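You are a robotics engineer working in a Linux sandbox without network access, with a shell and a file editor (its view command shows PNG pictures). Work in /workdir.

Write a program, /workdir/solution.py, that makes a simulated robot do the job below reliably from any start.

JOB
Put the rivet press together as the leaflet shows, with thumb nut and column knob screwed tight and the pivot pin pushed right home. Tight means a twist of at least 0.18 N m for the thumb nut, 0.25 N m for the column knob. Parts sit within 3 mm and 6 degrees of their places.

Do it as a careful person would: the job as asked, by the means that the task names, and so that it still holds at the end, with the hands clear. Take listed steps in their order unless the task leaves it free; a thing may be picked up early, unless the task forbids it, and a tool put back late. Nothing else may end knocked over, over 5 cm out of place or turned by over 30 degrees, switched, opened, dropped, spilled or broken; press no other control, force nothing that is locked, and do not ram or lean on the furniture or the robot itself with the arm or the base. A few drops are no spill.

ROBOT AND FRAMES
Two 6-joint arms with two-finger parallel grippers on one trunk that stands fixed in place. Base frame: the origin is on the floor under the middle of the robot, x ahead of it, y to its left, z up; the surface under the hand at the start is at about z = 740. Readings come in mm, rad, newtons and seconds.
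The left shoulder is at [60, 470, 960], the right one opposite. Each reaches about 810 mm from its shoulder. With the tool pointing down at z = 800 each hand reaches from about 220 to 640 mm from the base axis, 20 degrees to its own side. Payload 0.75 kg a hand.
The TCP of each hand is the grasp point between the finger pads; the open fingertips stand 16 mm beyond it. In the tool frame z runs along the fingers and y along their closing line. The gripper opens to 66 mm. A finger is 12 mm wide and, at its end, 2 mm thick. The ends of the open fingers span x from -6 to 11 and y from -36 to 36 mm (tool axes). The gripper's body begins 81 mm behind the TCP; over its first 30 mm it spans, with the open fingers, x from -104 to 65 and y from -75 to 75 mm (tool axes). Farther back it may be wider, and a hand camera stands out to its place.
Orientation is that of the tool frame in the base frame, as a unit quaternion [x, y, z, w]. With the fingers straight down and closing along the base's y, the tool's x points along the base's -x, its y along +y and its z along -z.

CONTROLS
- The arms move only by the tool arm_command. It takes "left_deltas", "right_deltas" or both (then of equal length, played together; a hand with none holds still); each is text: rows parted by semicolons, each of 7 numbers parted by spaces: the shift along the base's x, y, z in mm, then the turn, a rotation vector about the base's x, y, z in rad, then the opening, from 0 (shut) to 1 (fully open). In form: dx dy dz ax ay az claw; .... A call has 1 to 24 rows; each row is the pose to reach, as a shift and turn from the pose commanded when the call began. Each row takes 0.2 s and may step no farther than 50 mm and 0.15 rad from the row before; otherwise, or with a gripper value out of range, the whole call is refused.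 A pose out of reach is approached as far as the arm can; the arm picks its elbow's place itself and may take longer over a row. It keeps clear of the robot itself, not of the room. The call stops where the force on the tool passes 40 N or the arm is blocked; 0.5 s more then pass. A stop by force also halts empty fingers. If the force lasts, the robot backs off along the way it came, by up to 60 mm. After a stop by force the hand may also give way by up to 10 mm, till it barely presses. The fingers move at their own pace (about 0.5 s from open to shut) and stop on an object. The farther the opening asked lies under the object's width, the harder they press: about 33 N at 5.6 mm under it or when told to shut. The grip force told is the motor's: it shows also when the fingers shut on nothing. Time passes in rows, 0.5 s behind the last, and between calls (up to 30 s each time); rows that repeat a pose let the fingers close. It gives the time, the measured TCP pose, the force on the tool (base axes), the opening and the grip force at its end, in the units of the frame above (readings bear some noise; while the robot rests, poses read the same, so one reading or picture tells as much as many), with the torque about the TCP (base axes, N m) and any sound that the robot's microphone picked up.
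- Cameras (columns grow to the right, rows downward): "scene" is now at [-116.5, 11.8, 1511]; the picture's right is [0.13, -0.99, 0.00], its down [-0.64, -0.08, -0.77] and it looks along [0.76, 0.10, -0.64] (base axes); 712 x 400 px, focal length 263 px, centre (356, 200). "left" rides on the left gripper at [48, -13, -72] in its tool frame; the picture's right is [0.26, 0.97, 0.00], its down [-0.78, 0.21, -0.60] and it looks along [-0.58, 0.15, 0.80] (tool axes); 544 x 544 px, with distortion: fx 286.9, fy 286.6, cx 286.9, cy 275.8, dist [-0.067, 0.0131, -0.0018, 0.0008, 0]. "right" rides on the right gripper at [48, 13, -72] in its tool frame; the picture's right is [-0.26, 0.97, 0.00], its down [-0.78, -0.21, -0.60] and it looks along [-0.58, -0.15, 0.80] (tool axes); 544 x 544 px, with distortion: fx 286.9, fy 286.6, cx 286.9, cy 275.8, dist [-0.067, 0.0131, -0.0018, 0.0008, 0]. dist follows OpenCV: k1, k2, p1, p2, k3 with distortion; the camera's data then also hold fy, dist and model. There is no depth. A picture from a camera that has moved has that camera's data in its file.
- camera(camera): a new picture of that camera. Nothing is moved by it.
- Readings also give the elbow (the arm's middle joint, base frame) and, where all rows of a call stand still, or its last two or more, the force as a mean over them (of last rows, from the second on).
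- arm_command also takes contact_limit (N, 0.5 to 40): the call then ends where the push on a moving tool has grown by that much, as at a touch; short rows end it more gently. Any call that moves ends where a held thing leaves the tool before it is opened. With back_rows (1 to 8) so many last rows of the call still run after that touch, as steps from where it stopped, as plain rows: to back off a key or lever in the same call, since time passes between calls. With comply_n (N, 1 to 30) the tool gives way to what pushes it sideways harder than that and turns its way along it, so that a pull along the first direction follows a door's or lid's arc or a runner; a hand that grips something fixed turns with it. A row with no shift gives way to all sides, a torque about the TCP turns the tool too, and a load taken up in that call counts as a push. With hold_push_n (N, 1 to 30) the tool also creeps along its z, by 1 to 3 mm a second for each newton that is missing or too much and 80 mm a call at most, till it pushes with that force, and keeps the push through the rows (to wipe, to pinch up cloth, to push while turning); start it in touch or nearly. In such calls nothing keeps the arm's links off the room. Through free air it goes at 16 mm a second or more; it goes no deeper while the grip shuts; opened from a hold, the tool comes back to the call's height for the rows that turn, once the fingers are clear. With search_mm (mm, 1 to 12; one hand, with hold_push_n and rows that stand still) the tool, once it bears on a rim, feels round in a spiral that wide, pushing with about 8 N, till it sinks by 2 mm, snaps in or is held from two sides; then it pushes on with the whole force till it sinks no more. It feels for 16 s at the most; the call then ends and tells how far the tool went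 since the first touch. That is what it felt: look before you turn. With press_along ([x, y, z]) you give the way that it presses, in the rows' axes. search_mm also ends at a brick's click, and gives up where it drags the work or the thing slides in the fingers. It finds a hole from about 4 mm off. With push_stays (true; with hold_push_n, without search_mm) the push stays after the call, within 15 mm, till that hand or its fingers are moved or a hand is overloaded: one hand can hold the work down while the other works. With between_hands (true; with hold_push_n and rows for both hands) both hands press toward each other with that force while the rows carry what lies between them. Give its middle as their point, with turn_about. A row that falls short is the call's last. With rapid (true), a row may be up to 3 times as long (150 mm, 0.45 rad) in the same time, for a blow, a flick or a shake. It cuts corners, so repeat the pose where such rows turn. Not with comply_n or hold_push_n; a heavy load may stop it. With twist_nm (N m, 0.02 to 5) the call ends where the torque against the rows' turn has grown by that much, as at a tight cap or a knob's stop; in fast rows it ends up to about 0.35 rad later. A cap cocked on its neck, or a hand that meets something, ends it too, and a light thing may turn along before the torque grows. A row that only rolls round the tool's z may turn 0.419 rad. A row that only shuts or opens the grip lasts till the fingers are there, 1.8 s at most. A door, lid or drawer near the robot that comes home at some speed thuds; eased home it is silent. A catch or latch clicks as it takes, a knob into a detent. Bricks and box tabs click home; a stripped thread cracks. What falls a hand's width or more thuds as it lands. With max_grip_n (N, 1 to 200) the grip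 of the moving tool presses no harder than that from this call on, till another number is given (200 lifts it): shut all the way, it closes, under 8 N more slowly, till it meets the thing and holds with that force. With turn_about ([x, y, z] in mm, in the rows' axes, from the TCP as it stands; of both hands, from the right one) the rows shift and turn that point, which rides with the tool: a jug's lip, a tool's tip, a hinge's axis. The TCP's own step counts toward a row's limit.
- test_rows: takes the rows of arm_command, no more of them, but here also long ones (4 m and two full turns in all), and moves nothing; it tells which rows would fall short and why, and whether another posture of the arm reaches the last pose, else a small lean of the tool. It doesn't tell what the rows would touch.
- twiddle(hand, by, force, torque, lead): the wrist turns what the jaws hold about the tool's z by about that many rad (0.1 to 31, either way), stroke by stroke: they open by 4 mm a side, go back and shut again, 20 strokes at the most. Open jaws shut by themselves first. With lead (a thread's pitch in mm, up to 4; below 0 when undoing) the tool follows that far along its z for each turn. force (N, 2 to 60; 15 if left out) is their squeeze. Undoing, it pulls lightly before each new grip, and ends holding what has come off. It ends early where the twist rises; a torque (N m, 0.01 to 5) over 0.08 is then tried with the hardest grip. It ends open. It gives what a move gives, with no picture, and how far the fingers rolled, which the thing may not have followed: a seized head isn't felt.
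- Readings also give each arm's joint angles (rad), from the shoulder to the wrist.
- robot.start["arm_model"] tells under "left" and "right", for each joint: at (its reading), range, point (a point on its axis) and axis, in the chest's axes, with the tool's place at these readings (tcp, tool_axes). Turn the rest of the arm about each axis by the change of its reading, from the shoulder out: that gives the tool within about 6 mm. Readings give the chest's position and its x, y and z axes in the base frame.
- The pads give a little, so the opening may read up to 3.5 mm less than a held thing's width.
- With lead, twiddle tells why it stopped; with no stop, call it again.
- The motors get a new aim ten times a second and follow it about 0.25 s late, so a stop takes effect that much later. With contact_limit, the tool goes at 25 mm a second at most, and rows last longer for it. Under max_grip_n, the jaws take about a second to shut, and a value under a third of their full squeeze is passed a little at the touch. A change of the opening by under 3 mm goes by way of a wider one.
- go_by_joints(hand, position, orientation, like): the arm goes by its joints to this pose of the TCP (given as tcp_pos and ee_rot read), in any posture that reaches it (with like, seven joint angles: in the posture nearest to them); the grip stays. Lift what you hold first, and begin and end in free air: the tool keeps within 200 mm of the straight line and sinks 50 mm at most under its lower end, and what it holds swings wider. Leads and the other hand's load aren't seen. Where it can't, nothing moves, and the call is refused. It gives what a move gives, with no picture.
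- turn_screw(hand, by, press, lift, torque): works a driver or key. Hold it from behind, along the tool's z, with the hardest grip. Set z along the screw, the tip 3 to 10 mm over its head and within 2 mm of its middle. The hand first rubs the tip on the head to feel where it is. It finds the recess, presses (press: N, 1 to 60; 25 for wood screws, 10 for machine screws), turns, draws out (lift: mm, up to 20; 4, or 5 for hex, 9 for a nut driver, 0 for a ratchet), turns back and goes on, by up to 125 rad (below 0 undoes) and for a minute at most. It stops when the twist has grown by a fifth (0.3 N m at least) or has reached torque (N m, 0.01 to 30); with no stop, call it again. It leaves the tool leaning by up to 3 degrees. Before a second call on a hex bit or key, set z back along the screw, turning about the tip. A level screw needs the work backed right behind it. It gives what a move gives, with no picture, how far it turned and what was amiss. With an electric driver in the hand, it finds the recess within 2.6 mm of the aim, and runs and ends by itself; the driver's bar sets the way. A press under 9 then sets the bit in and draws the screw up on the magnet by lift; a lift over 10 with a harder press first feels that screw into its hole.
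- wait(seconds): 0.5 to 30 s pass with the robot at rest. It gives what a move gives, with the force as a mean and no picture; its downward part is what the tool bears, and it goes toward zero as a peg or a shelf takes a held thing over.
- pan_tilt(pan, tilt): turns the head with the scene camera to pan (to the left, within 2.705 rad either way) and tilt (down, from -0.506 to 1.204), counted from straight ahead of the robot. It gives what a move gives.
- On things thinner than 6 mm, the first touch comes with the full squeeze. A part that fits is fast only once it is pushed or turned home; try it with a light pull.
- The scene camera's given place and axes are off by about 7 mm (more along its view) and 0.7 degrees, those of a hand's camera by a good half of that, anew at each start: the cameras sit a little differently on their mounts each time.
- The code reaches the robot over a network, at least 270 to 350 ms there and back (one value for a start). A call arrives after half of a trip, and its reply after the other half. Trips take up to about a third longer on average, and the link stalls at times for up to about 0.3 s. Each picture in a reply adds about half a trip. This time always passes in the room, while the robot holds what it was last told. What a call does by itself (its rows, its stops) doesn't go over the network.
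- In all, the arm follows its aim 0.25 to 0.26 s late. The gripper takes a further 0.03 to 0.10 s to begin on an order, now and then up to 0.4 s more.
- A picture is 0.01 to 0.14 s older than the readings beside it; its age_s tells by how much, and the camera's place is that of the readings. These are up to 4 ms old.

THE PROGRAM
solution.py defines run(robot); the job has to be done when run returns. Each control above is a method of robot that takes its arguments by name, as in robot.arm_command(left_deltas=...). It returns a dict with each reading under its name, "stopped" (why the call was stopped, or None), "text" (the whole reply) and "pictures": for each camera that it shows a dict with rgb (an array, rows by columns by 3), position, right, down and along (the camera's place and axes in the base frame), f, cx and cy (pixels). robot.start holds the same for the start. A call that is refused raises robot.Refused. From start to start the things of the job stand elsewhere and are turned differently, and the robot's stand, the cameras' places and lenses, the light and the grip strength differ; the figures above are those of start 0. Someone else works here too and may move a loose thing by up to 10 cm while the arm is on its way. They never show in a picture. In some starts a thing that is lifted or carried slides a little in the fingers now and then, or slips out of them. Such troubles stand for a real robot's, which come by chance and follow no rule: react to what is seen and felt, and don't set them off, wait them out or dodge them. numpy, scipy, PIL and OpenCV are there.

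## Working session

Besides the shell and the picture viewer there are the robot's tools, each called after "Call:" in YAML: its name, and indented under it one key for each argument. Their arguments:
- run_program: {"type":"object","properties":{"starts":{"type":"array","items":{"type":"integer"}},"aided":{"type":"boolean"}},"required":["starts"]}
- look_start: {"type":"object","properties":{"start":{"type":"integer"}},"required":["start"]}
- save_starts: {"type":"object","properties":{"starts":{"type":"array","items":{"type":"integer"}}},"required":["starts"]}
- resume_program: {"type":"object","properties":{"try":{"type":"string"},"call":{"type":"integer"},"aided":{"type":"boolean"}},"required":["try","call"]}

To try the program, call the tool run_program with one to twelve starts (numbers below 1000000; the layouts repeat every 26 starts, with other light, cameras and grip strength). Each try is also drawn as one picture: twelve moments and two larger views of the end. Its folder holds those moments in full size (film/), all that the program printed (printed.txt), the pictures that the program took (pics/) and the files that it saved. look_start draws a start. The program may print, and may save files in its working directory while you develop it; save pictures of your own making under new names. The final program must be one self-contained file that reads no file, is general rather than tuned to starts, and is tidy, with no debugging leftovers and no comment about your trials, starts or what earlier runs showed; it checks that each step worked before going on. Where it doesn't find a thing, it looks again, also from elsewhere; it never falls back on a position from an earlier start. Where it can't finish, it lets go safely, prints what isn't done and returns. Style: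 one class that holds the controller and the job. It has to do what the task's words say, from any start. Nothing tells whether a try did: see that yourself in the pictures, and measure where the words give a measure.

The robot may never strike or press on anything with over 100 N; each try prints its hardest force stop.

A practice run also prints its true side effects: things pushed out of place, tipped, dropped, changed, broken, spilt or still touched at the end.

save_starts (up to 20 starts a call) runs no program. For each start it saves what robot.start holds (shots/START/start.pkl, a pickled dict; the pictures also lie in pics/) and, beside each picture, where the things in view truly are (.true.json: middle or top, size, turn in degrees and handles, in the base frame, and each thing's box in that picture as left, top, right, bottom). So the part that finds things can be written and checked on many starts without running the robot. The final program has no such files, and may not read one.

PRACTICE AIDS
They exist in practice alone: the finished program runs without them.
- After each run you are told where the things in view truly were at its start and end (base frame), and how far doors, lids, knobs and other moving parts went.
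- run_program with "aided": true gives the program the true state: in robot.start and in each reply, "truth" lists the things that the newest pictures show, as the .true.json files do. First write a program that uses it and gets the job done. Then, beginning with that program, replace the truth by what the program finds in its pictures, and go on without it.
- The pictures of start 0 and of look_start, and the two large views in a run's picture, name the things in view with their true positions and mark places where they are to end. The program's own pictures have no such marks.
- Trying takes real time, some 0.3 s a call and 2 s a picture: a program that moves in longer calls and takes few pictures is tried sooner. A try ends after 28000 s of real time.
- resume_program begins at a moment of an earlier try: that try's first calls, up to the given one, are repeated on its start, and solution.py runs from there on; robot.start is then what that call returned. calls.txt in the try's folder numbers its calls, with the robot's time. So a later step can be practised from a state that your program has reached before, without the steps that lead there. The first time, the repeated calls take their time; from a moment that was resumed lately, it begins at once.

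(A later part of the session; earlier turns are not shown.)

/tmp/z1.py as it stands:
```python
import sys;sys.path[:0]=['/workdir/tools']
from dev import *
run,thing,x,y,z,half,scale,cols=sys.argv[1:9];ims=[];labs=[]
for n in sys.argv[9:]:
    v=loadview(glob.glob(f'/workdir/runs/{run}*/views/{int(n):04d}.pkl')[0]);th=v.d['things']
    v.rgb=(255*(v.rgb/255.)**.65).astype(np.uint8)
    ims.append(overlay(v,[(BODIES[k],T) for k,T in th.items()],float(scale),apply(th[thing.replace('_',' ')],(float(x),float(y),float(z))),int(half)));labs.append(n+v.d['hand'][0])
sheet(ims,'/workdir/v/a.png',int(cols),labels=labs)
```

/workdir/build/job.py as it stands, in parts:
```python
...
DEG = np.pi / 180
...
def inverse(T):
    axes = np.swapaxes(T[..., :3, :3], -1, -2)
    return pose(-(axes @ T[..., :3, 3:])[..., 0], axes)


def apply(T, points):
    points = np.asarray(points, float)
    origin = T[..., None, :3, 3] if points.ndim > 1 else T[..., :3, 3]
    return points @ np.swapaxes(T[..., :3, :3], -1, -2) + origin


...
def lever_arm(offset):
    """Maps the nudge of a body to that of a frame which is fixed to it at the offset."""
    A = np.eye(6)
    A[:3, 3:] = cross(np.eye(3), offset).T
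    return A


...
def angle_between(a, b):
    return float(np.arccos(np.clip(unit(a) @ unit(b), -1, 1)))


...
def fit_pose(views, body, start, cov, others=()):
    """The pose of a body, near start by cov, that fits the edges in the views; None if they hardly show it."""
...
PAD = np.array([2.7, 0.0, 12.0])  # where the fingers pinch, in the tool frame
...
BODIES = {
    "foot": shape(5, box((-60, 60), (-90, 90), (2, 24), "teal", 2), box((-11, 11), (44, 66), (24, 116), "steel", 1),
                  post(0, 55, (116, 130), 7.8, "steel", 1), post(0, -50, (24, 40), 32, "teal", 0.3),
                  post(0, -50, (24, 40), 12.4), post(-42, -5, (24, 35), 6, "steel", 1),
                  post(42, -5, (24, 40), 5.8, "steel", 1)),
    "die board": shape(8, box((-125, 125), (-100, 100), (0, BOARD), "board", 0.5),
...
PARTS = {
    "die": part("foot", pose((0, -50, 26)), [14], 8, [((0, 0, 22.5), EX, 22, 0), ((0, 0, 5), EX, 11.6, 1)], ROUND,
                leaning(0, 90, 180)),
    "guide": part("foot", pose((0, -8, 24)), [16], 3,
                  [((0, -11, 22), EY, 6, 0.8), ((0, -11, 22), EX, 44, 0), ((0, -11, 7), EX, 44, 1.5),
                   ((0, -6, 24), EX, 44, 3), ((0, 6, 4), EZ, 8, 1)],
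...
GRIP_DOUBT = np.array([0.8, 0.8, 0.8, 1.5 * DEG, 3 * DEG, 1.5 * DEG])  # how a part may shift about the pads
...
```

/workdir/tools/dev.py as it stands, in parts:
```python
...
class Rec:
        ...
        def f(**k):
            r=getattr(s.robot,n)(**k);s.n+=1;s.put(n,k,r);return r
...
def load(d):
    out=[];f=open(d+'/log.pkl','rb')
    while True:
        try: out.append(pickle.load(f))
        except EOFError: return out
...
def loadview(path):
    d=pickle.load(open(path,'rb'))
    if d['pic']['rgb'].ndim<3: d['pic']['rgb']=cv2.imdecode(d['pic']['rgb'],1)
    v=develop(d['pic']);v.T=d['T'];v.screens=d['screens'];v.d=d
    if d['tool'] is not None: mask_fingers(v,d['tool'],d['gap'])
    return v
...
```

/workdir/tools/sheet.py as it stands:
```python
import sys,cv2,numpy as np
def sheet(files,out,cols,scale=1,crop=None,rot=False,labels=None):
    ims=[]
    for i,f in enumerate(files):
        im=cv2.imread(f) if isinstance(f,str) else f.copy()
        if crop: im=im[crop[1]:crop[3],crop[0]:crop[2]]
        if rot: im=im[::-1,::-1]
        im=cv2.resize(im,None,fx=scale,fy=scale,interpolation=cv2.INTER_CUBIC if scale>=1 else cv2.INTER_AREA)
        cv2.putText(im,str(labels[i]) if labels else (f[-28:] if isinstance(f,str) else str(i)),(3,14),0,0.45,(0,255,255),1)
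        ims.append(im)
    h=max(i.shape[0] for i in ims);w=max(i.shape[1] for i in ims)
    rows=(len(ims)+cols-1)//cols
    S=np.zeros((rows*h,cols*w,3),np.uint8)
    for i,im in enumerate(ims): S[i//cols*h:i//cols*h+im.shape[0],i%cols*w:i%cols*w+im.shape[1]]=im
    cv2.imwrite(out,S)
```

```bash
cd /workdir; cat > /tmp/w1.py <<'EOF'
import sys;sys.path[:0]=['/workdir/tools']
from dev import *
out=[]
for run in sys.argv[2:]:
    d='runs/'+run;held=None
    for l in open(d+'/out.txt'):
        w=l.split()
        if w[2:3]==['PICK']: held='thumb nut' if w[3]=='thumb' else w[3]
        if ' true ' in l and ' miss ' in l:
            n=int(w[0])
            try: V=[loadview(d+'/views/%04d.pkl'%k) for k in(n-1,n)]
            except FileNotFoundError: continue
            th=V[1].d['things'];T=th[held];others=[(BODIES[k],P) for k,P in th.items() if k!=held]
            tool=V[0].d['tool'];fix=T@inverse(V[0].d['things'][held]);
            R=np.kron(np.eye(2),tool[:3,:3]);sp=lever_arm(T[:3,3]-apply(tool,PAD))@R*GRIP_DOUBT;C=sp@sp.T
            t=time.process_time()
            a,b=(fit_pose(V,BODIES[held],T,k*k*C,others) for k in(.3,4));t=time.process_time()-t
            if a and b:
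                lead=PARTS[held].lead;mv=apply(b.T,lead)-apply(a.T,lead)
                own=[V[k].d['fits'].get(held) for k in(0,1)]
                out.append((run,n,held,a.match,b.match,mv,angle_between(a.T[:3,2],b.T[:3,2])/DEG,[f and round(f.match,2) for f in own],t))
pickle.dump(out,open(sys.argv[1],'wb'))
EOF
(python3 /tmp/w1.py /tmp/w1a.pkl 046_start{64,65,66,67,68,69} 045_start{53,57} & python3 /tmp/w1.py /tmp/w1b.pkl 046_start{70,71,72,74,77} 045_start{55,62,52}; wait); python3 - <<'EOF'
import pickle,numpy as np
np.set_printoptions(precision=1,suppress=True)
O=pickle.load(open('/tmp/w1a.pkl','rb'))+pickle.load(open('/tmp/w1b.pkl','rb'))
print(len(O),'cpu',np.mean([o[-1] for o in O]))
for k in dict.fromkeys(o[2] for o in O):
    S=[o for o in O if o[2]==k];g=np.array([o[4]-o[3] for o in S]);print(k,len(S),'match',np.percentile([o[3] for o in S],[5,50]).round(2)*100,'gain pct',np.percentile(g,[50,90,98])*100)
for o in O:
    if o[4]-o[3]>.05: print(o[0][4:],o[1],o[2],'%.2f %.2f'%o[3:5],o[5],'%.0f'%o[6],o[7])
EOF
```

```text
1294 cpu 0.3091994618315301
die 171 match [61. 74.] gain pct [0.1 1.4 2.9]
guide 71 match [67. 75.] gain pct [0.  0.4 2. ]
thumb nut 70 match [51. 65.] gain pct [0.2 1.1 5.4]
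spacer 74 match [64. 74.] gain pct [0.1 0.5 0.9]
head 74 match [64. 72.] gain pct [0.1 0.4 0.8]
knob 65 match [57. 67.] gain pct [0.1 0.7 1.1]
spring 64 match [54. 65.] gain pct [0.1 5.2 6.7]
ram 401 match [51. 68.] gain pct [ 0.1  3.8 18.6]
lever 112 match [35. 66.] gain pct [ 0.5 22.1 32. ]
pin 192 match [56. 70.] gain pct [ 0.1  3.7 12.7]
start64 163 die 0.67 0.72 [-0.3  0.9  0.1] 2 [np.float64(0.71), np.float64(0.66)]
start64 565 ram 0.71 0.76 [ 2.3  0.1 -0.2] 2 [np.float64(0.79), np.float64(0.59)]
start64 568 ram 0.52 0.70 [6.3 0.6 0.2] 5 [np.float64(0.72), np.float64(0.39)]
start64 573 ram 0.50 0.71 [3.4 0.3 0.4] 3 [np.float64(0.57), np.float64(0.39)]
start64 577 ram 0.50 0.59 [ 4.2 -0.4  0.2] 3 [np.float64(0.62), np.float64(0.37)]
start64 588 ram 0.58 0.66 [ 4.2 -0.2  0. ] 3 [np.float64(0.69), np.float64(0.49)]
start64 594 ram 0.45 0.71 [ 7.  -0.2  1.3] 6 [np.float64(0.7), np.float64(0.3)]
start64 599 ram 0.42 0.71 [10.2  0.9  0.6] 7 [np.float64(0.62), np.float64(0.33)]
start64 603 ram 0.53 0.71 [3.8 0.6 0.6] 3 [np.float64(0.63), np.float64(0.41)]
start64 605 ram 0.55 0.70 [3.7 0.7 0.7] 3 [np.float64(0.67), np.float64(0.43)]
start64 634 ram 0.44 0.72 [7.6 1.5 0.9] 6 [np.float64(0.71), np.float64(0.3)]
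start64 639 ram 0.44 0.71 [10.1  2.   0.6] 7 [np.float64(0.6), np.float64(0.32)]
start64 643 ram 0.39 0.70 [11.4  1.6  0.8] 8 [np.float64(0.62), np.float64(0.28)]
start64 646 ram 0.40 0.67 [12.3  2.6  0.6] 9 [np.float64(0.67), np.float64(0.24)]
start64 648 ram 0.41 0.68 [12.1  2.3  0.5] 9 [np.float64(0.63), np.float64(0.23)]
start64 653 ram 0.62 0.68 [ 1.8 -0.3  0.2] 2 [np.float64(0.67), np.float64(0.55)]
start67 743 ram 0.57 0.62 [ 0.3 -0.2 -0.4] 0 [np.float64(0.59), np.float64(0.47)]
start67 767 ram 0.61 0.66 [2.1 3.6 0.5] 3 [np.float64(0.57), np.float64(0.6)]
start67 784 ram 0.56 0.62 [ 4.1  2.9 -0.6] 3 [np.float64(0.68), np.float64(0.47)]
start68 640 lever 0.55 0.71 [-0.6 -0.1 -3.4] 2 [np.float64(0.61), np.float64(0.41)]
start68 644 lever 0.51 0.72 [-0.5 -0.1 -3.5] 2 [np.float64(0.6), np.float64(0.38)]
start68 702 pin 0.67 0.72 [ 2.3 -1.1 -1.1] 4 [np.float64(0.45), np.float64(0.84)]
start69 282 die 0.70 0.76 [-1.2 -3.8  0.3] 9 [np.float64(0.87), np.float64(0.61)]
start69 310 guide 0.58 0.74 [-0.6 -1.1 -2.1] 2 [np.float64(0.83), np.float64(0.37)]
start69 620 spring 0.61 0.67 [-0.2 -0.2 -0.9] 2 [np.float64(0.74), np.float64(0.54)]
start69 677 ram 0.41 0.56 [ 3.   1.9 -3.7] 2 [np.float64(0.8), np.float64(0.21)]
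start69 727 lever 0.53 0.71 [-0.4 -0.1 -3.8] 1 [np.float64(0.6), np.float64(0.25)]
start69 732 lever 0.47 0.67 [-2.   0.1 -5.4] 2 [np.float64(0.58), np.float64(0.26)]
start69 735 lever 0.53 0.69 [-2.5  0.1 -5.1] 3 [np.float64(0.67), np.float64(0.2)]
start53 775 pin 0.62 0.67 [-1.  -1.3 -1.3] 2 [np.float64(0.64), np.float64(0.41)]
start70 658 pin 0.59 0.68 [-1.9 -1.9  2.9] 4 [np.float64(0.74), np.float64(0.44)]
start72 242 die 0.60 0.66 [ 0.1 -1.5  0.3] 5 [np.float64(0.53), np.float64(0.49)]
start72 601 spring 0.54 0.60 [-0.1 -0.3  0. ] 3 [np.float64(0.57), np.float64(0.52)]
start72 624 ram 0.51 0.69 [ 0.1  0.4 -2.1] 1 [np.float64(0.42), np.float64(0.55)]
start72 628 ram 0.50 0.67 [ 0.2  0.4 -2.4] 1 [np.float64(0.44), np.float64(0.53)]
start74 352 thumb nut 0.51 0.58 [-1.3  2.1  0.9] 6 [np.float64(0.66), np.float64(0.43)]
start74 355 thumb nut 0.61 0.67 [-1.   0.9  0.7] 3 [np.float64(0.69), np.float64(0.51)]
start74 598 spring 0.61 0.68 [-0.5 -0.1 -0.1] 2 [np.float64(0.62), np.float64(0.58)]
start74 603 spring 0.56 0.62 [-0.4  1.9 -2. ] 6 [np.float64(0.57), np.float64(0.45)]
start74 606 spring 0.59 0.65 [ 0.7  2.7 -1.4] 7 [np.float64(0.6), np.float64(0.56)]
start74 630 ram 0.52 0.68 [ 0.3  0.5 -3. ] 0 [np.float64(0.7), np.float64(0.41)]
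start74 635 ram 0.60 0.67 [-1.  -1.8 -1. ] 2 [np.float64(0.69), np.float64(0.46)]
start74 700 lever 0.40 0.62 [-0.6 -1.2 -8.3] 3 [np.float64(0.48), np.float64(0.24)]
start74 704 lever 0.40 0.65 [ 0.  -0.1 -7.2] 1 [np.float64(0.42), np.float64(0.29)]
start74 708 lever 0.44 0.62 [ 0.1 -0.4 -6.1] 3 [np.float64(0.54), np.float64(0.24)]
start74 713 lever 0.44 0.63 [ 0.4  0.  -4.9] 4 [np.float64(0.6), np.float64(0.22)]
start74 717 lever 0.46 0.60 [ 0.8 -0.1 -4.8] 3 [np.float64(0.59), np.float64(0.26)]
start74 721 lever 0.46 0.59 [ 0.4  0.1 -5.6] 4 [np.float64(0.6), np.float64(0.25)]
start74 725 lever 0.50 0.62 [ 0.5  0.  -5.4] 5 [np.float64(0.62), np.float64(0.2)]
start74 729 lever 0.46 0.66 [-0.4 -0.4 -7.2] 3 [np.float64(0.52), np.float64(0.27)]
start74 733 lever 0.45 0.64 [-0.3 -0.  -7.5] 3 [np.float64(0.53), np.float64(0.25)]
start74 737 lever 0.44 0.63 [-0.4  0.  -7.7] 4 [np.float64(0.54), np.float64(0.25)]
start74 741 lever 0.44 0.58 [-0.2  0.3 -6.7] 5 [np.float64(0.55), np.float64(0.29)]
start74 745 lever 0.41 0.62 [-1.  -0.1 -7.5] 3 [np.float64(0.55), np.float64(0.21)]
start74 749 lever 0.42 0.60 [-1.4  0.3 -7. ] 4 [np.float64(0.55), np.float64(0.2)]
start74 753 lever 0.42 0.64 [-1.  -0.3 -6.9] 3 [np.float64(0.56), np.float64(0.23)]
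start74 757 lever 0.33 0.61 [ -5.3  -0.  -14.8] 9 [np.float64(0.4), np.float64(0.17)]
start74 762 lever 0.34 0.50 [ -4.3   0.5 -11.1] 7 [np.float64(0.46), np.float64(0.14)]
start74 766 lever 0.36 0.54 [ -3.8   0.1 -10.4] 4 [np.float64(0.47), np.float64(0.07)]
start74 771 lever 0.40 0.65 [-0.7 -0.2 -6.3] 4 [np.float64(0.5), np.float64(0.19)]
start74 776 lever 0.33 0.64 [ 0.   0.5 -2.2] 7 [np.float64(0.41), np.float64(0.26)]
start74 780 lever 0.36 0.65 [-0.4  0.4 -3.1] 5 [np.float64(0.43), np.float64(0.28)]
start74 785 lever 0.35 0.64 [ 0.2  1.1 -3.2] 6 [np.float64(0.39), np.float64(0.31)]
start74 789 lever 0.33 0.63 [ -6.1   0.8 -15.3] 10 [np.float64(0.4), np.float64(0.14)]
start74 794 lever 0.32 0.65 [ -4.6   0.3 -13.4] 6 [np.float64(0.44), np.float64(0.08)]
start74 797 lever 0.36 0.68 [ -3.3   0.5 -12.3] 5 [np.float64(0.46), np.float64(0.17)]
start74 800 lever 0.41 0.68 [ -2.3   0.4 -12.6] 5 [np.float64(0.58), np.float64(0.16)]
start74 817 lever 0.35 0.70 [1.3 0.8 4.3] 8 [np.float64(0.4), np.float64(0.27)]
start74 889 pin 0.45 0.88 [-2.  -2.2 -4.2] 6 [np.float64(0.67), np.float64(0.27)]
start74 892 pin 0.37 0.76 [-3.2 -0.8 -2.8] 5 [np.float64(0.65), np.float64(0.11)]
start74 897 pin 0.57 0.79 [-3.1 -0.4 -2.7] 4 [np.float64(0.74), np.float64(0.37)]
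start74 904 pin 0.55 0.81 [-4.6 -1.4 -2.2] 5 [np.float64(0.79), np.float64(0.34)]
start77 603 ram 0.51 0.56 [1.  0.1 0.4] 1 [np.float64(0.7), np.float64(0.28)]
start77 629 ram 0.44 0.55 [6.1 1.1 0.1] 4 [np.float64(0.71), np.float64(0.26)]
start77 638 ram 0.55 0.63 [5.9 1.  0.5] 4 [np.float64(0.72), np.float64(0.33)]
start77 640 ram 0.58 0.66 [5.1 0.8 0.4] 4 [np.float64(0.73), np.float64(0.37)]
start77 652 ram 0.44 0.53 [ 2.9  0.6 -2.2] 1 [np.float64(0.57), np.float64(0.21)]
start77 678 ram 0.44 0.58 [4.9 0.7 0.5] 4 [np.float64(0.74), np.float64(0.26)]
start77 683 ram 0.53 0.60 [4.  0.7 0.4] 3 [np.float64(0.69), np.float64(0.34)]
start77 687 ram 0.40 0.58 [9.4 1.2 0.3] 7 [np.float64(0.63), np.float64(0.18)]
start77 692 ram 0.55 0.60 [4.3 0.8 0.3] 3 [np.float64(0.77), np.float64(0.35)]
start77 806 pin 0.61 0.71 [ 2.7 -0.5 -1.4] 3 [np.float64(0.73), np.float64(0.65)]
start55 602 spring 0.56 0.64 [ 1.1 -0.1 -1.8] 2 [np.float64(0.42), np.float64(0.55)]
start55 607 spring 0.60 0.66 [ 1.6 -0.3 -2.6] 2 [np.float64(0.48), np.float64(0.59)]
start55 741 ram 0.62 0.70 [0.9 0.4 0.2] 1 [np.float64(0.73), np.float64(0.42)]
start55 760 ram 0.56 0.63 [ 0.  -4.1  0.4] 3 [np.float64(0.66), np.float64(0.39)]
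start55 885 ram 0.55 0.67 [1.5 0.7 0.1] 1 [np.float64(0.72), np.float64(0.43)]
start55 967 pin 0.50 0.60 [ 4.1  3.  -2.1] 6 [np.float64(0.65), np.float64(0.33)]
start55 971 pin 0.51 0.62 [0.6 3.3 1.2] 3 [np.float64(0.76), np.float64(0.25)]
start55 975 pin 0.54 0.60 [1.2 1.6 0.6] 2 [np.float64(0.72), np.float64(0.36)]
start55 1001 pin 0.56 0.64 [1.6 1.1 0. ] 3 [np.float64(0.69), np.float64(0.5)]
start55 1253 pin 0.62 0.69 [-0.7  1.9 -0. ] 1 [np.float64(0.73), np.float64(0.68)]
start52 1013 pin 0.70 0.75 [ 0.7 -0.8 -0.9] 2 [np.float64(0.81), np.float64(0.58)]
```

```bash
cd /workdir; grep -h "PLAN ram" runs/046_start*/out.txt | cut -c1-100;  for s in 64 65 66 67 68 69 70 71 72 74 77; do echo -n "$s: "; awk '/PLAN ram/&&!a{a=$1} /SEATED ram/{b=$1} END{printf "%d; ", b-a}' runs/046_start$s/out.txt; done; echo; awk '$1>=550 && $1<=612' runs/046_start64/out.txt | grep -v "CHECK\| look" | cut -c1-150
```

```text
 528  1137 PLAN ram 3.6 ['r w24 ->(276,-129) up0 tilt0']
 489  1020 PLAN ram 4.8 ['r w24 ->(274,-121) up0 tilt30']
 475  1009 PLAN ram 6.2 ['r w24 ->(274,131) up1 tilt60']
 669  1569 PLAN ram 5.8 ['r w24 ->(280,137) up0 tilt50']
 535  1133 PLAN ram 6.6 ['r w24 ->(277,132) up0 tilt40']
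 636  1414 PLAN ram 6.5 ['r w24 ->(272,131) up0 tilt50']
 541  1154 PLAN ram 5.3 ['r w24 ->(274,-129) up0 tilt40']
 497  1043 PLAN ram 3.0 ['r w24 ->(276,-125) up0 tilt0']
 606  1289 PLAN ram 5.8 ['l w24 ->(264,-112) up0 tilt50']
 614  1347 PLAN ram 5.6 ['r w24 ->(275,129) up0 tilt50']
 573  1168 PLAN ram 3.5 ['r w24 ->(287,-91) up1 tilt11']
64: 169; 65: 48; 66: 50; 67: 180; 68: 70; 69: 54; 70: 52; 71: 47; 72: 49; 74: 50; 77: 166; 
 552  1195     (75.4 [-0.2 -0.1 -0. ]) true (882.0, 1) h 75.0 miss [-0.1 -0.3 -0. ] turn [-1.6  0.2 -0.2] F [0.1 0.3 0. ] gap 24.1
 552  1195 enter 77 True
 554  1195     (75.0 [-0.1 -0.3 -0. ]) true (881.0, 1) h 74.5 miss [-1.5 -1.  -0. ] turn [-1.9  1.2 -0.1] F [0.1 0.3 0. ] gap 24.1
 559  1203     (53.5 [0.7 0.4 0. ]) true (861.0, 1) h 53.5 miss [0.6 1.9 0. ] turn [0.1 0.1 0. ] F [-2.5 -2.6 -2. ] gap 24.1
 560  1207     pre-rub h 50.8 miss [0.6 1.2 0. ] turn [-0.3  0.3  0.1] F [ 0.  -0.4 -0.5] gap 24.1
 561  1212     rubbed h 46.9 miss [-1.9 -0.2 -0. ] turn [-0.8  0.9  0. ] F [-0.3  0.3 -0.2] gap 24.1
 563  1212     (46.9 [-1.9 -0.2 -0. ]) true (855.0, 1) h 46.9 miss [-5.3 -1.  -0. ] turn [-1.1  3.4 -0.4] F [-0.3  0.3 -0.2] gap 24.1
 565  1212     (46.9 [-5.3 -1.  -0. ]) true (854.0, 1) h 46.8 miss [-6.2 -1.5 -0. ] turn [-1.3  4.  -0.5] F [-0.3  0.3 -0.2] gap 24.1
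 565  1212 enter 51 False
 568  1219     (88.1 [-6.7 -1.3 -0. ]) true (897.0, 1) h 89.0 miss [-7.5 -0.4 -0. ] turn [-1.3  4.9 -0.6] F [ 0.2  0.3 -3.5] gap 24.1
 573  1226     (79.5 [-1.7  0.8 -0. ]) true (886.0, 4) h 79.3 miss [-1.4  0.5 -0. ] turn [-1.   0.9 -0.2] F [-1.4 -2.9 -0.5] gap 24.1
 574  1229     pre-rub h 78.6 miss [1.2 0.9 0. ] turn [-1.   0.4 -0.1] F [-1.1 -0.8  3.8] gap 24.1
 575  1235     rubbed h 74.6 miss [-1.9 -2.4 -0. ] turn [-1.9  1.1 -0.1] F [-0.2 -0.9 -1. ] gap 24.1
 577  1235     (74.6 [-1.9 -2.4 -0. ]) true (881.0, 4) h 73.9 miss [-1.7 -1.6 -0. ] turn [-1.5  1.1 -0.1] F [-0.2 -0.9 -1. ] gap 24.1
 577  1235 enter 77 True
 579  1235     (73.9 [-1.7 -1.6 -0. ]) true (881.0, 4) h 73.7 miss [-1.7 -1.6 -0. ] turn [-1.4  1.1 -0.1] F [-0.2 -0.9 -1. ] gap 24.1
 584  1244     (53.9 [0.3 1.1 0. ]) true (861.0, 4) h 53.8 miss [-0.1  1.   0. ] turn [-0.3  0.1  0.1] F [-1.  -1.4 -0.6] gap 24.1
 585  1247     pre-rub h 50.7 miss [ 0.1 -0.7 -0. ] turn [-0.9  0.2  0.2] F [-2.9 -2.9  2.7] gap 24.1
 586  1253     rubbed h 50.4 miss [ 0.1 -0.9 -0. ] turn [-1.1  0.2  0.2] F [-1.2  0.   3.9] gap 24.1
 588  1253     (50.4 [ 0.1 -0.9 -0. ]) true (858.0, 4) h 50.8 miss [-1.4 -0.6 -0. ] turn [-1.4  1.  -0.2] F [-1.2  0.   3.9] gap 24.1
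 588  1253     pre-rub h 50.8 miss [-1.4 -0.6 -0. ] turn [-1.4  1.  -0.2] F [-1.2  0.   3.9] gap 24.1
 589  1260     rubbed h 50.6 miss [ 0.  -1.2 -0. ] turn [-1.4  0.8 -0.4] F [-1.5 -0.2  3.3] gap 24.0
 591  1260     (50.6 [ 0.  -1.2 -0. ]) true (858.0, 3) h 50.9 miss [-0.  -0.7 -0. ] turn [-1.6  0.7 -1.1] F [-1.5 -0.2  3.3] gap 24.0
 591  1260 enter 51 False
 594  1265     (87.1 [-0.6 -2.8 -0. ]) true (895.0, 3) h 87.3 miss [-4.3 -2.3 -0. ] turn [-2.1  3.3 -1.3] F [ 0.3 -0.8 -4.3] gap 24.0
 599  1272     (80.1 [-0.8 -0.7 -0. ]) true (887.0, 6) h 80.1 miss [-1.4 -0.9 -0. ] turn [-1.  1.  0.] F [-0.7 -2.2 -0.4] gap 24.0
 600  1275     pre-rub h 77.6 miss [1.  1.2 0. ] turn [-0.8  0.7  0.2] F [-1.6 -3.2  4.4] gap 24.0
 601  1281     rubbed h 72.7 miss [-3.  -2.2 -0. ] turn [-1.9  1.7  0.1] F [-0.8 -2.1 -1.3] gap 24.0
 603  1281     (72.7 [-3.  -2.2 -0. ]) true (879.0, 6) h 72.5 miss [ 2.  -2.5 -0. ] turn [-2.  -1.4  0.1] F [-0.8 -2.1 -1.3] gap 24.0
 603  1281 enter 77 True
 605  1281     (72.5 [ 2.  -2.5 -0. ]) true (879.0, 6) h 72.5 miss [ 2.6 -2.6 -0. ] turn [-2.2 -1.8 -0.2] F [-0.8 -2.1 -1.3] gap 24.0
 610  1289     (54.4 [0.3 0.8 0. ]) true (862.0, 4) h 54.5 miss [1.3 0.9 0. ] turn [-0.4 -0.9 -0.2] F [-0.9 -2.3  0.4] gap 24.0
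 611  1293     pre-rub h 50.2 miss [-0.9  1.7  0. ] turn [-0.6 -0.1  0.2] F [-0.9  0.1  0.5] gap 24.0
 612  1299     rubbed h 45.4 miss [-3.8 -2.4 -0. ] turn [-1.8  0.6  0.2] F [-1.4 -0.8 -0.7] gap 24.0
```

```bash
cd /workdir; awk '$1>=550 && $1<=568' runs/046_start64/out.txt | grep " look" | cut -c1-170; python3 /tmp/z1.py 046_start64 ram 0 0 50 100 2.6 3 558 562 567 559 563 568
```

```text
 551  1195 look r [0.1 -0.0 -0.1 | 0.0 -0.0 -0.0] foot:0.76/0.6 head:0.52/0.5 ram:0.76/0.5 guide:0.64/0.7 spring:0.80/0.8 thumbn:0.75/0.8 knob:0.84/0.9
 552  1195 look l [-0.1 0.1 -0.1 | -0.0 0.0 0.0] head:0.68/0.9 foot:0.68/1.1 ram:0.68/1.0 guide:0.72/0.7 knob:0.71/1.3 spacer:0.84/0.9 !ramboa:0.37/1.5 thumbn:0.38/2.3 sp
 553  1195 look r [0.0 0.0 -0.2 | -0.0 0.0 -0.0] foot:0.80/1.0 head:0.51/0.5 ram:0.77/1.6 guide:0.62/1.2 spring:0.79/0.6 thumbn:0.74/1.0 knob:0.82/1.6
 554  1195 look l [-0.0 0.1 -0.0 | -0.0 0.0 0.0] head:0.67/0.6 foot:0.68/1.0 ram:0.60/2.6 guide:0.72/0.9 knob:0.72/0.8 spacer:0.84/0.7 !ramboa:0.35/1.2 thumbn:0.41/1.7 sp
 558  1203 look r [-0.3 0.3 0.1 | 0.2 0.1 0.2] foot:0.79/1.8 head:0.53/0.7 ram:0.79/0.9 guide:0.63/0.6 spring:0.70/1.9 knob:0.81/0.4 thumbn:0.74/0.4 ramboa:0.81/1.9
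 559  1203 look l [-0.0 0.1 0.0 | -0.0 0.0 0.0] head:0.67/1.0 foot:0.69/0.5 ram:0.70/0.9 guide:0.71/0.5 knob:0.70/0.7 spacer:0.83/0.7 !ramboa:0.34/1.1 thumbn:0.47/1.2 !sp
 562  1212 look r [0.1 -0.4 0.1 | -0.2 -0.1 -0.1] foot:0.82/3.1 head:0.53/0.5 ram:0.80/1.5 guide:0.64/0.6 spring:0.63/1.5 knob:0.84/0.8 thumbn:0.72/0.4 ramboa:0.79/1.1
 563  1212 look l [-0.1 0.1 -0.0 | -0.0 0.0 0.0] head:0.67/0.7 foot:0.67/0.7 ram:0.62/1.2 guide:0.70/0.7 knob:0.72/0.8 spacer:0.81/0.8 !ramboa:0.33/1.0 thumbn:0.46/1.5 sp
 564  1212 look r [0.0 -0.0 -0.1 | -0.0 0.0 -0.0] foot:0.79/1.7 head:0.50/0.6 ram:0.79/0.3 guide:0.63/0.7 spring:0.72/2.1 knob:0.84/0.8 thumbn:0.73/0.4 ramboa:0.80/1.1
 565  1212 look l [-0.0 0.0 -0.0 | 0.0 -0.0 0.0] head:0.66/0.8 foot:0.65/1.3 ram:0.59/0.7 guide:0.71/1.3 knob:0.71/1.1 spacer:0.82/1.0 !ramboa:0.32/1.0 thumbn:0.51/1.4 sp
 567  1219 look r [0.2 0.5 0.3 | 0.1 0.1 0.1] foot:0.80/1.0 ram:0.72/0.9 head:0.42/0.9 guide:0.64/0.8 spring:0.84/1.8 thumbn:0.79/0.8 knob:0.85/1.3
 568  1219 look l [0.0 0.0 0.0 | -0.0 -0.0 0.0] head:0.67/1.1 foot:0.66/0.7 ram:0.39/1.3 guide:0.71/0.7 spacer:0.81/0.6 knob:0.71/1.0 !ramboa:0.35/0.8 thumbn:0.50/0.8 spr
```

View /workdir/v/a.png

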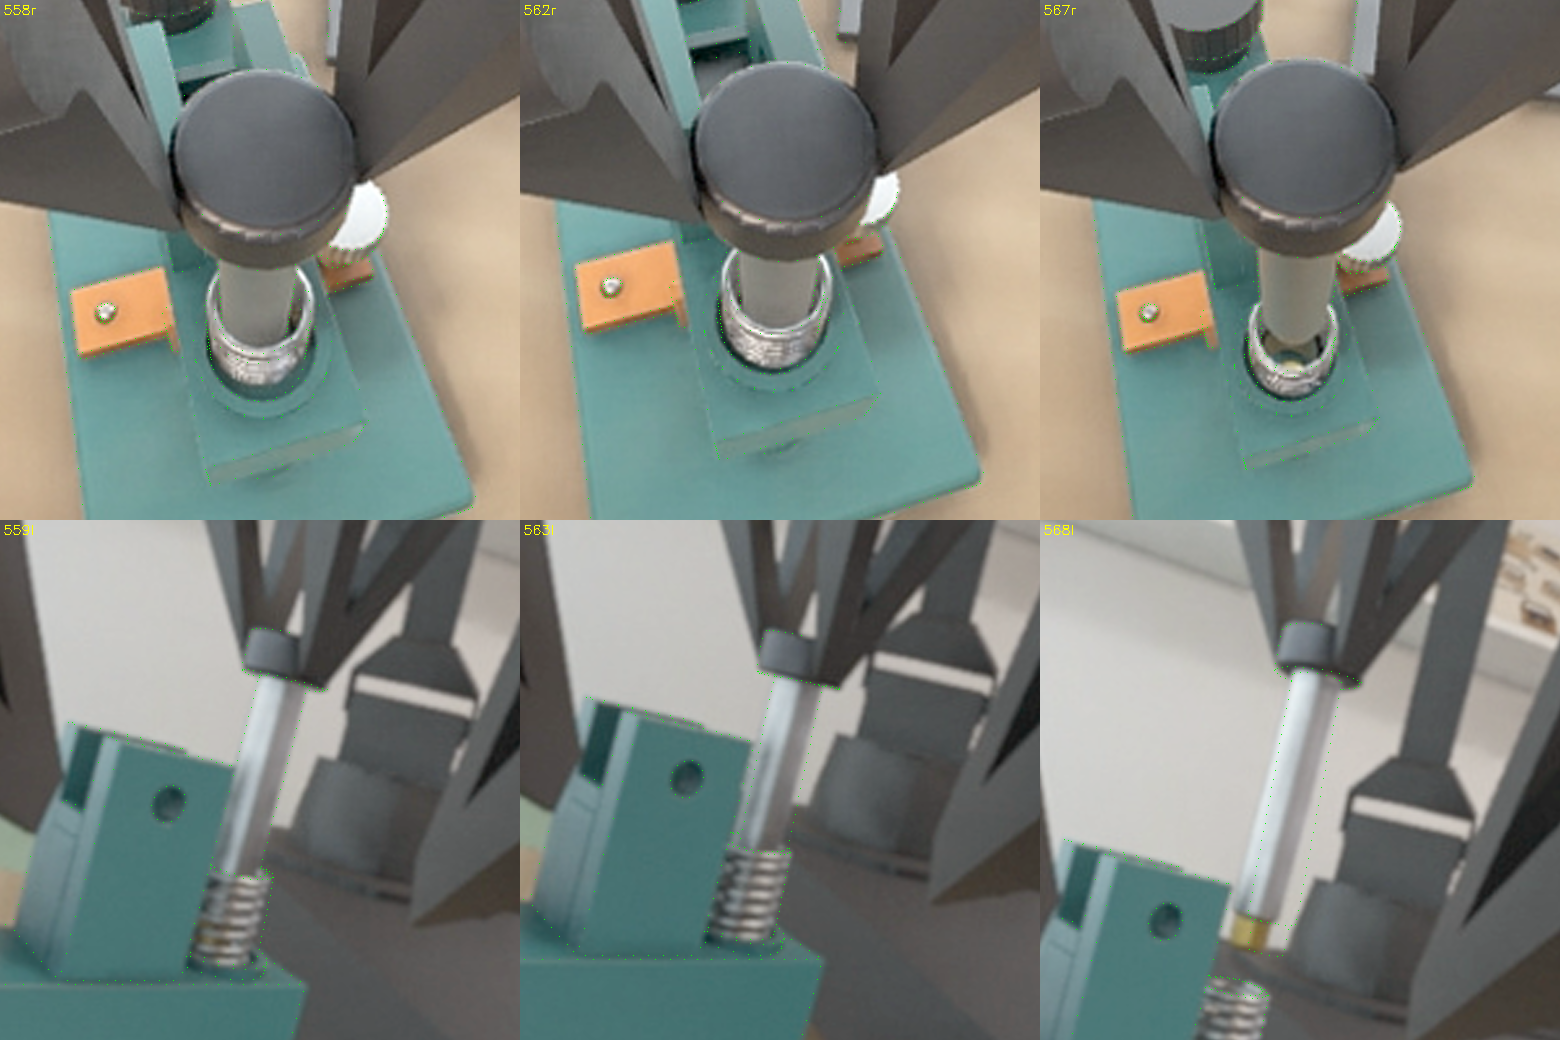

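```bash
cd /workdir; wc -l src/*.py
```

```text
   284 src/a_geom.py
   201 src/b_see.py
   156 src/c_arm.py
   175 src/d_parts.py
   156 src/e_find.py
   205 src/f_state.py
   239 src/g_move.py
   151 src/h_view.py
   158 src/i_plan.py
   114 src/j_handle.py
   272 src/k_mount.py
   110 src/l_drag.py
   122 src/m_job.py
  2343 total
[ctx6] Starts of one run_program call run in parallel. Leaflet is not in truth.
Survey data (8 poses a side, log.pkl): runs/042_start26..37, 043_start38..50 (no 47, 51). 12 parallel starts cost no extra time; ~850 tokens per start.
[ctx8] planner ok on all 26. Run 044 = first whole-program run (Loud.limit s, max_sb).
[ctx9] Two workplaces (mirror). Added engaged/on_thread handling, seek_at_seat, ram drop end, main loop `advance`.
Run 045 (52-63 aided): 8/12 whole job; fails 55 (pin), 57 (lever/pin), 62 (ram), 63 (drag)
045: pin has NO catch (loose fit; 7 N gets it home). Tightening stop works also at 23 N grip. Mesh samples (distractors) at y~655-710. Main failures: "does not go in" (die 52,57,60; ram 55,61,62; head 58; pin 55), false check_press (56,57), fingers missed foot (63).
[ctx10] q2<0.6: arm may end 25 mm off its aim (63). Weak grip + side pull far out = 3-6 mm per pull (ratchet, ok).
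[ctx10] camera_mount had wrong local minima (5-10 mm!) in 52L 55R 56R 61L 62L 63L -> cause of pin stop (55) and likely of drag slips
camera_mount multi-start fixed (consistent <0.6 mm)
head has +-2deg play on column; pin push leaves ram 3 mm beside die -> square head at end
```

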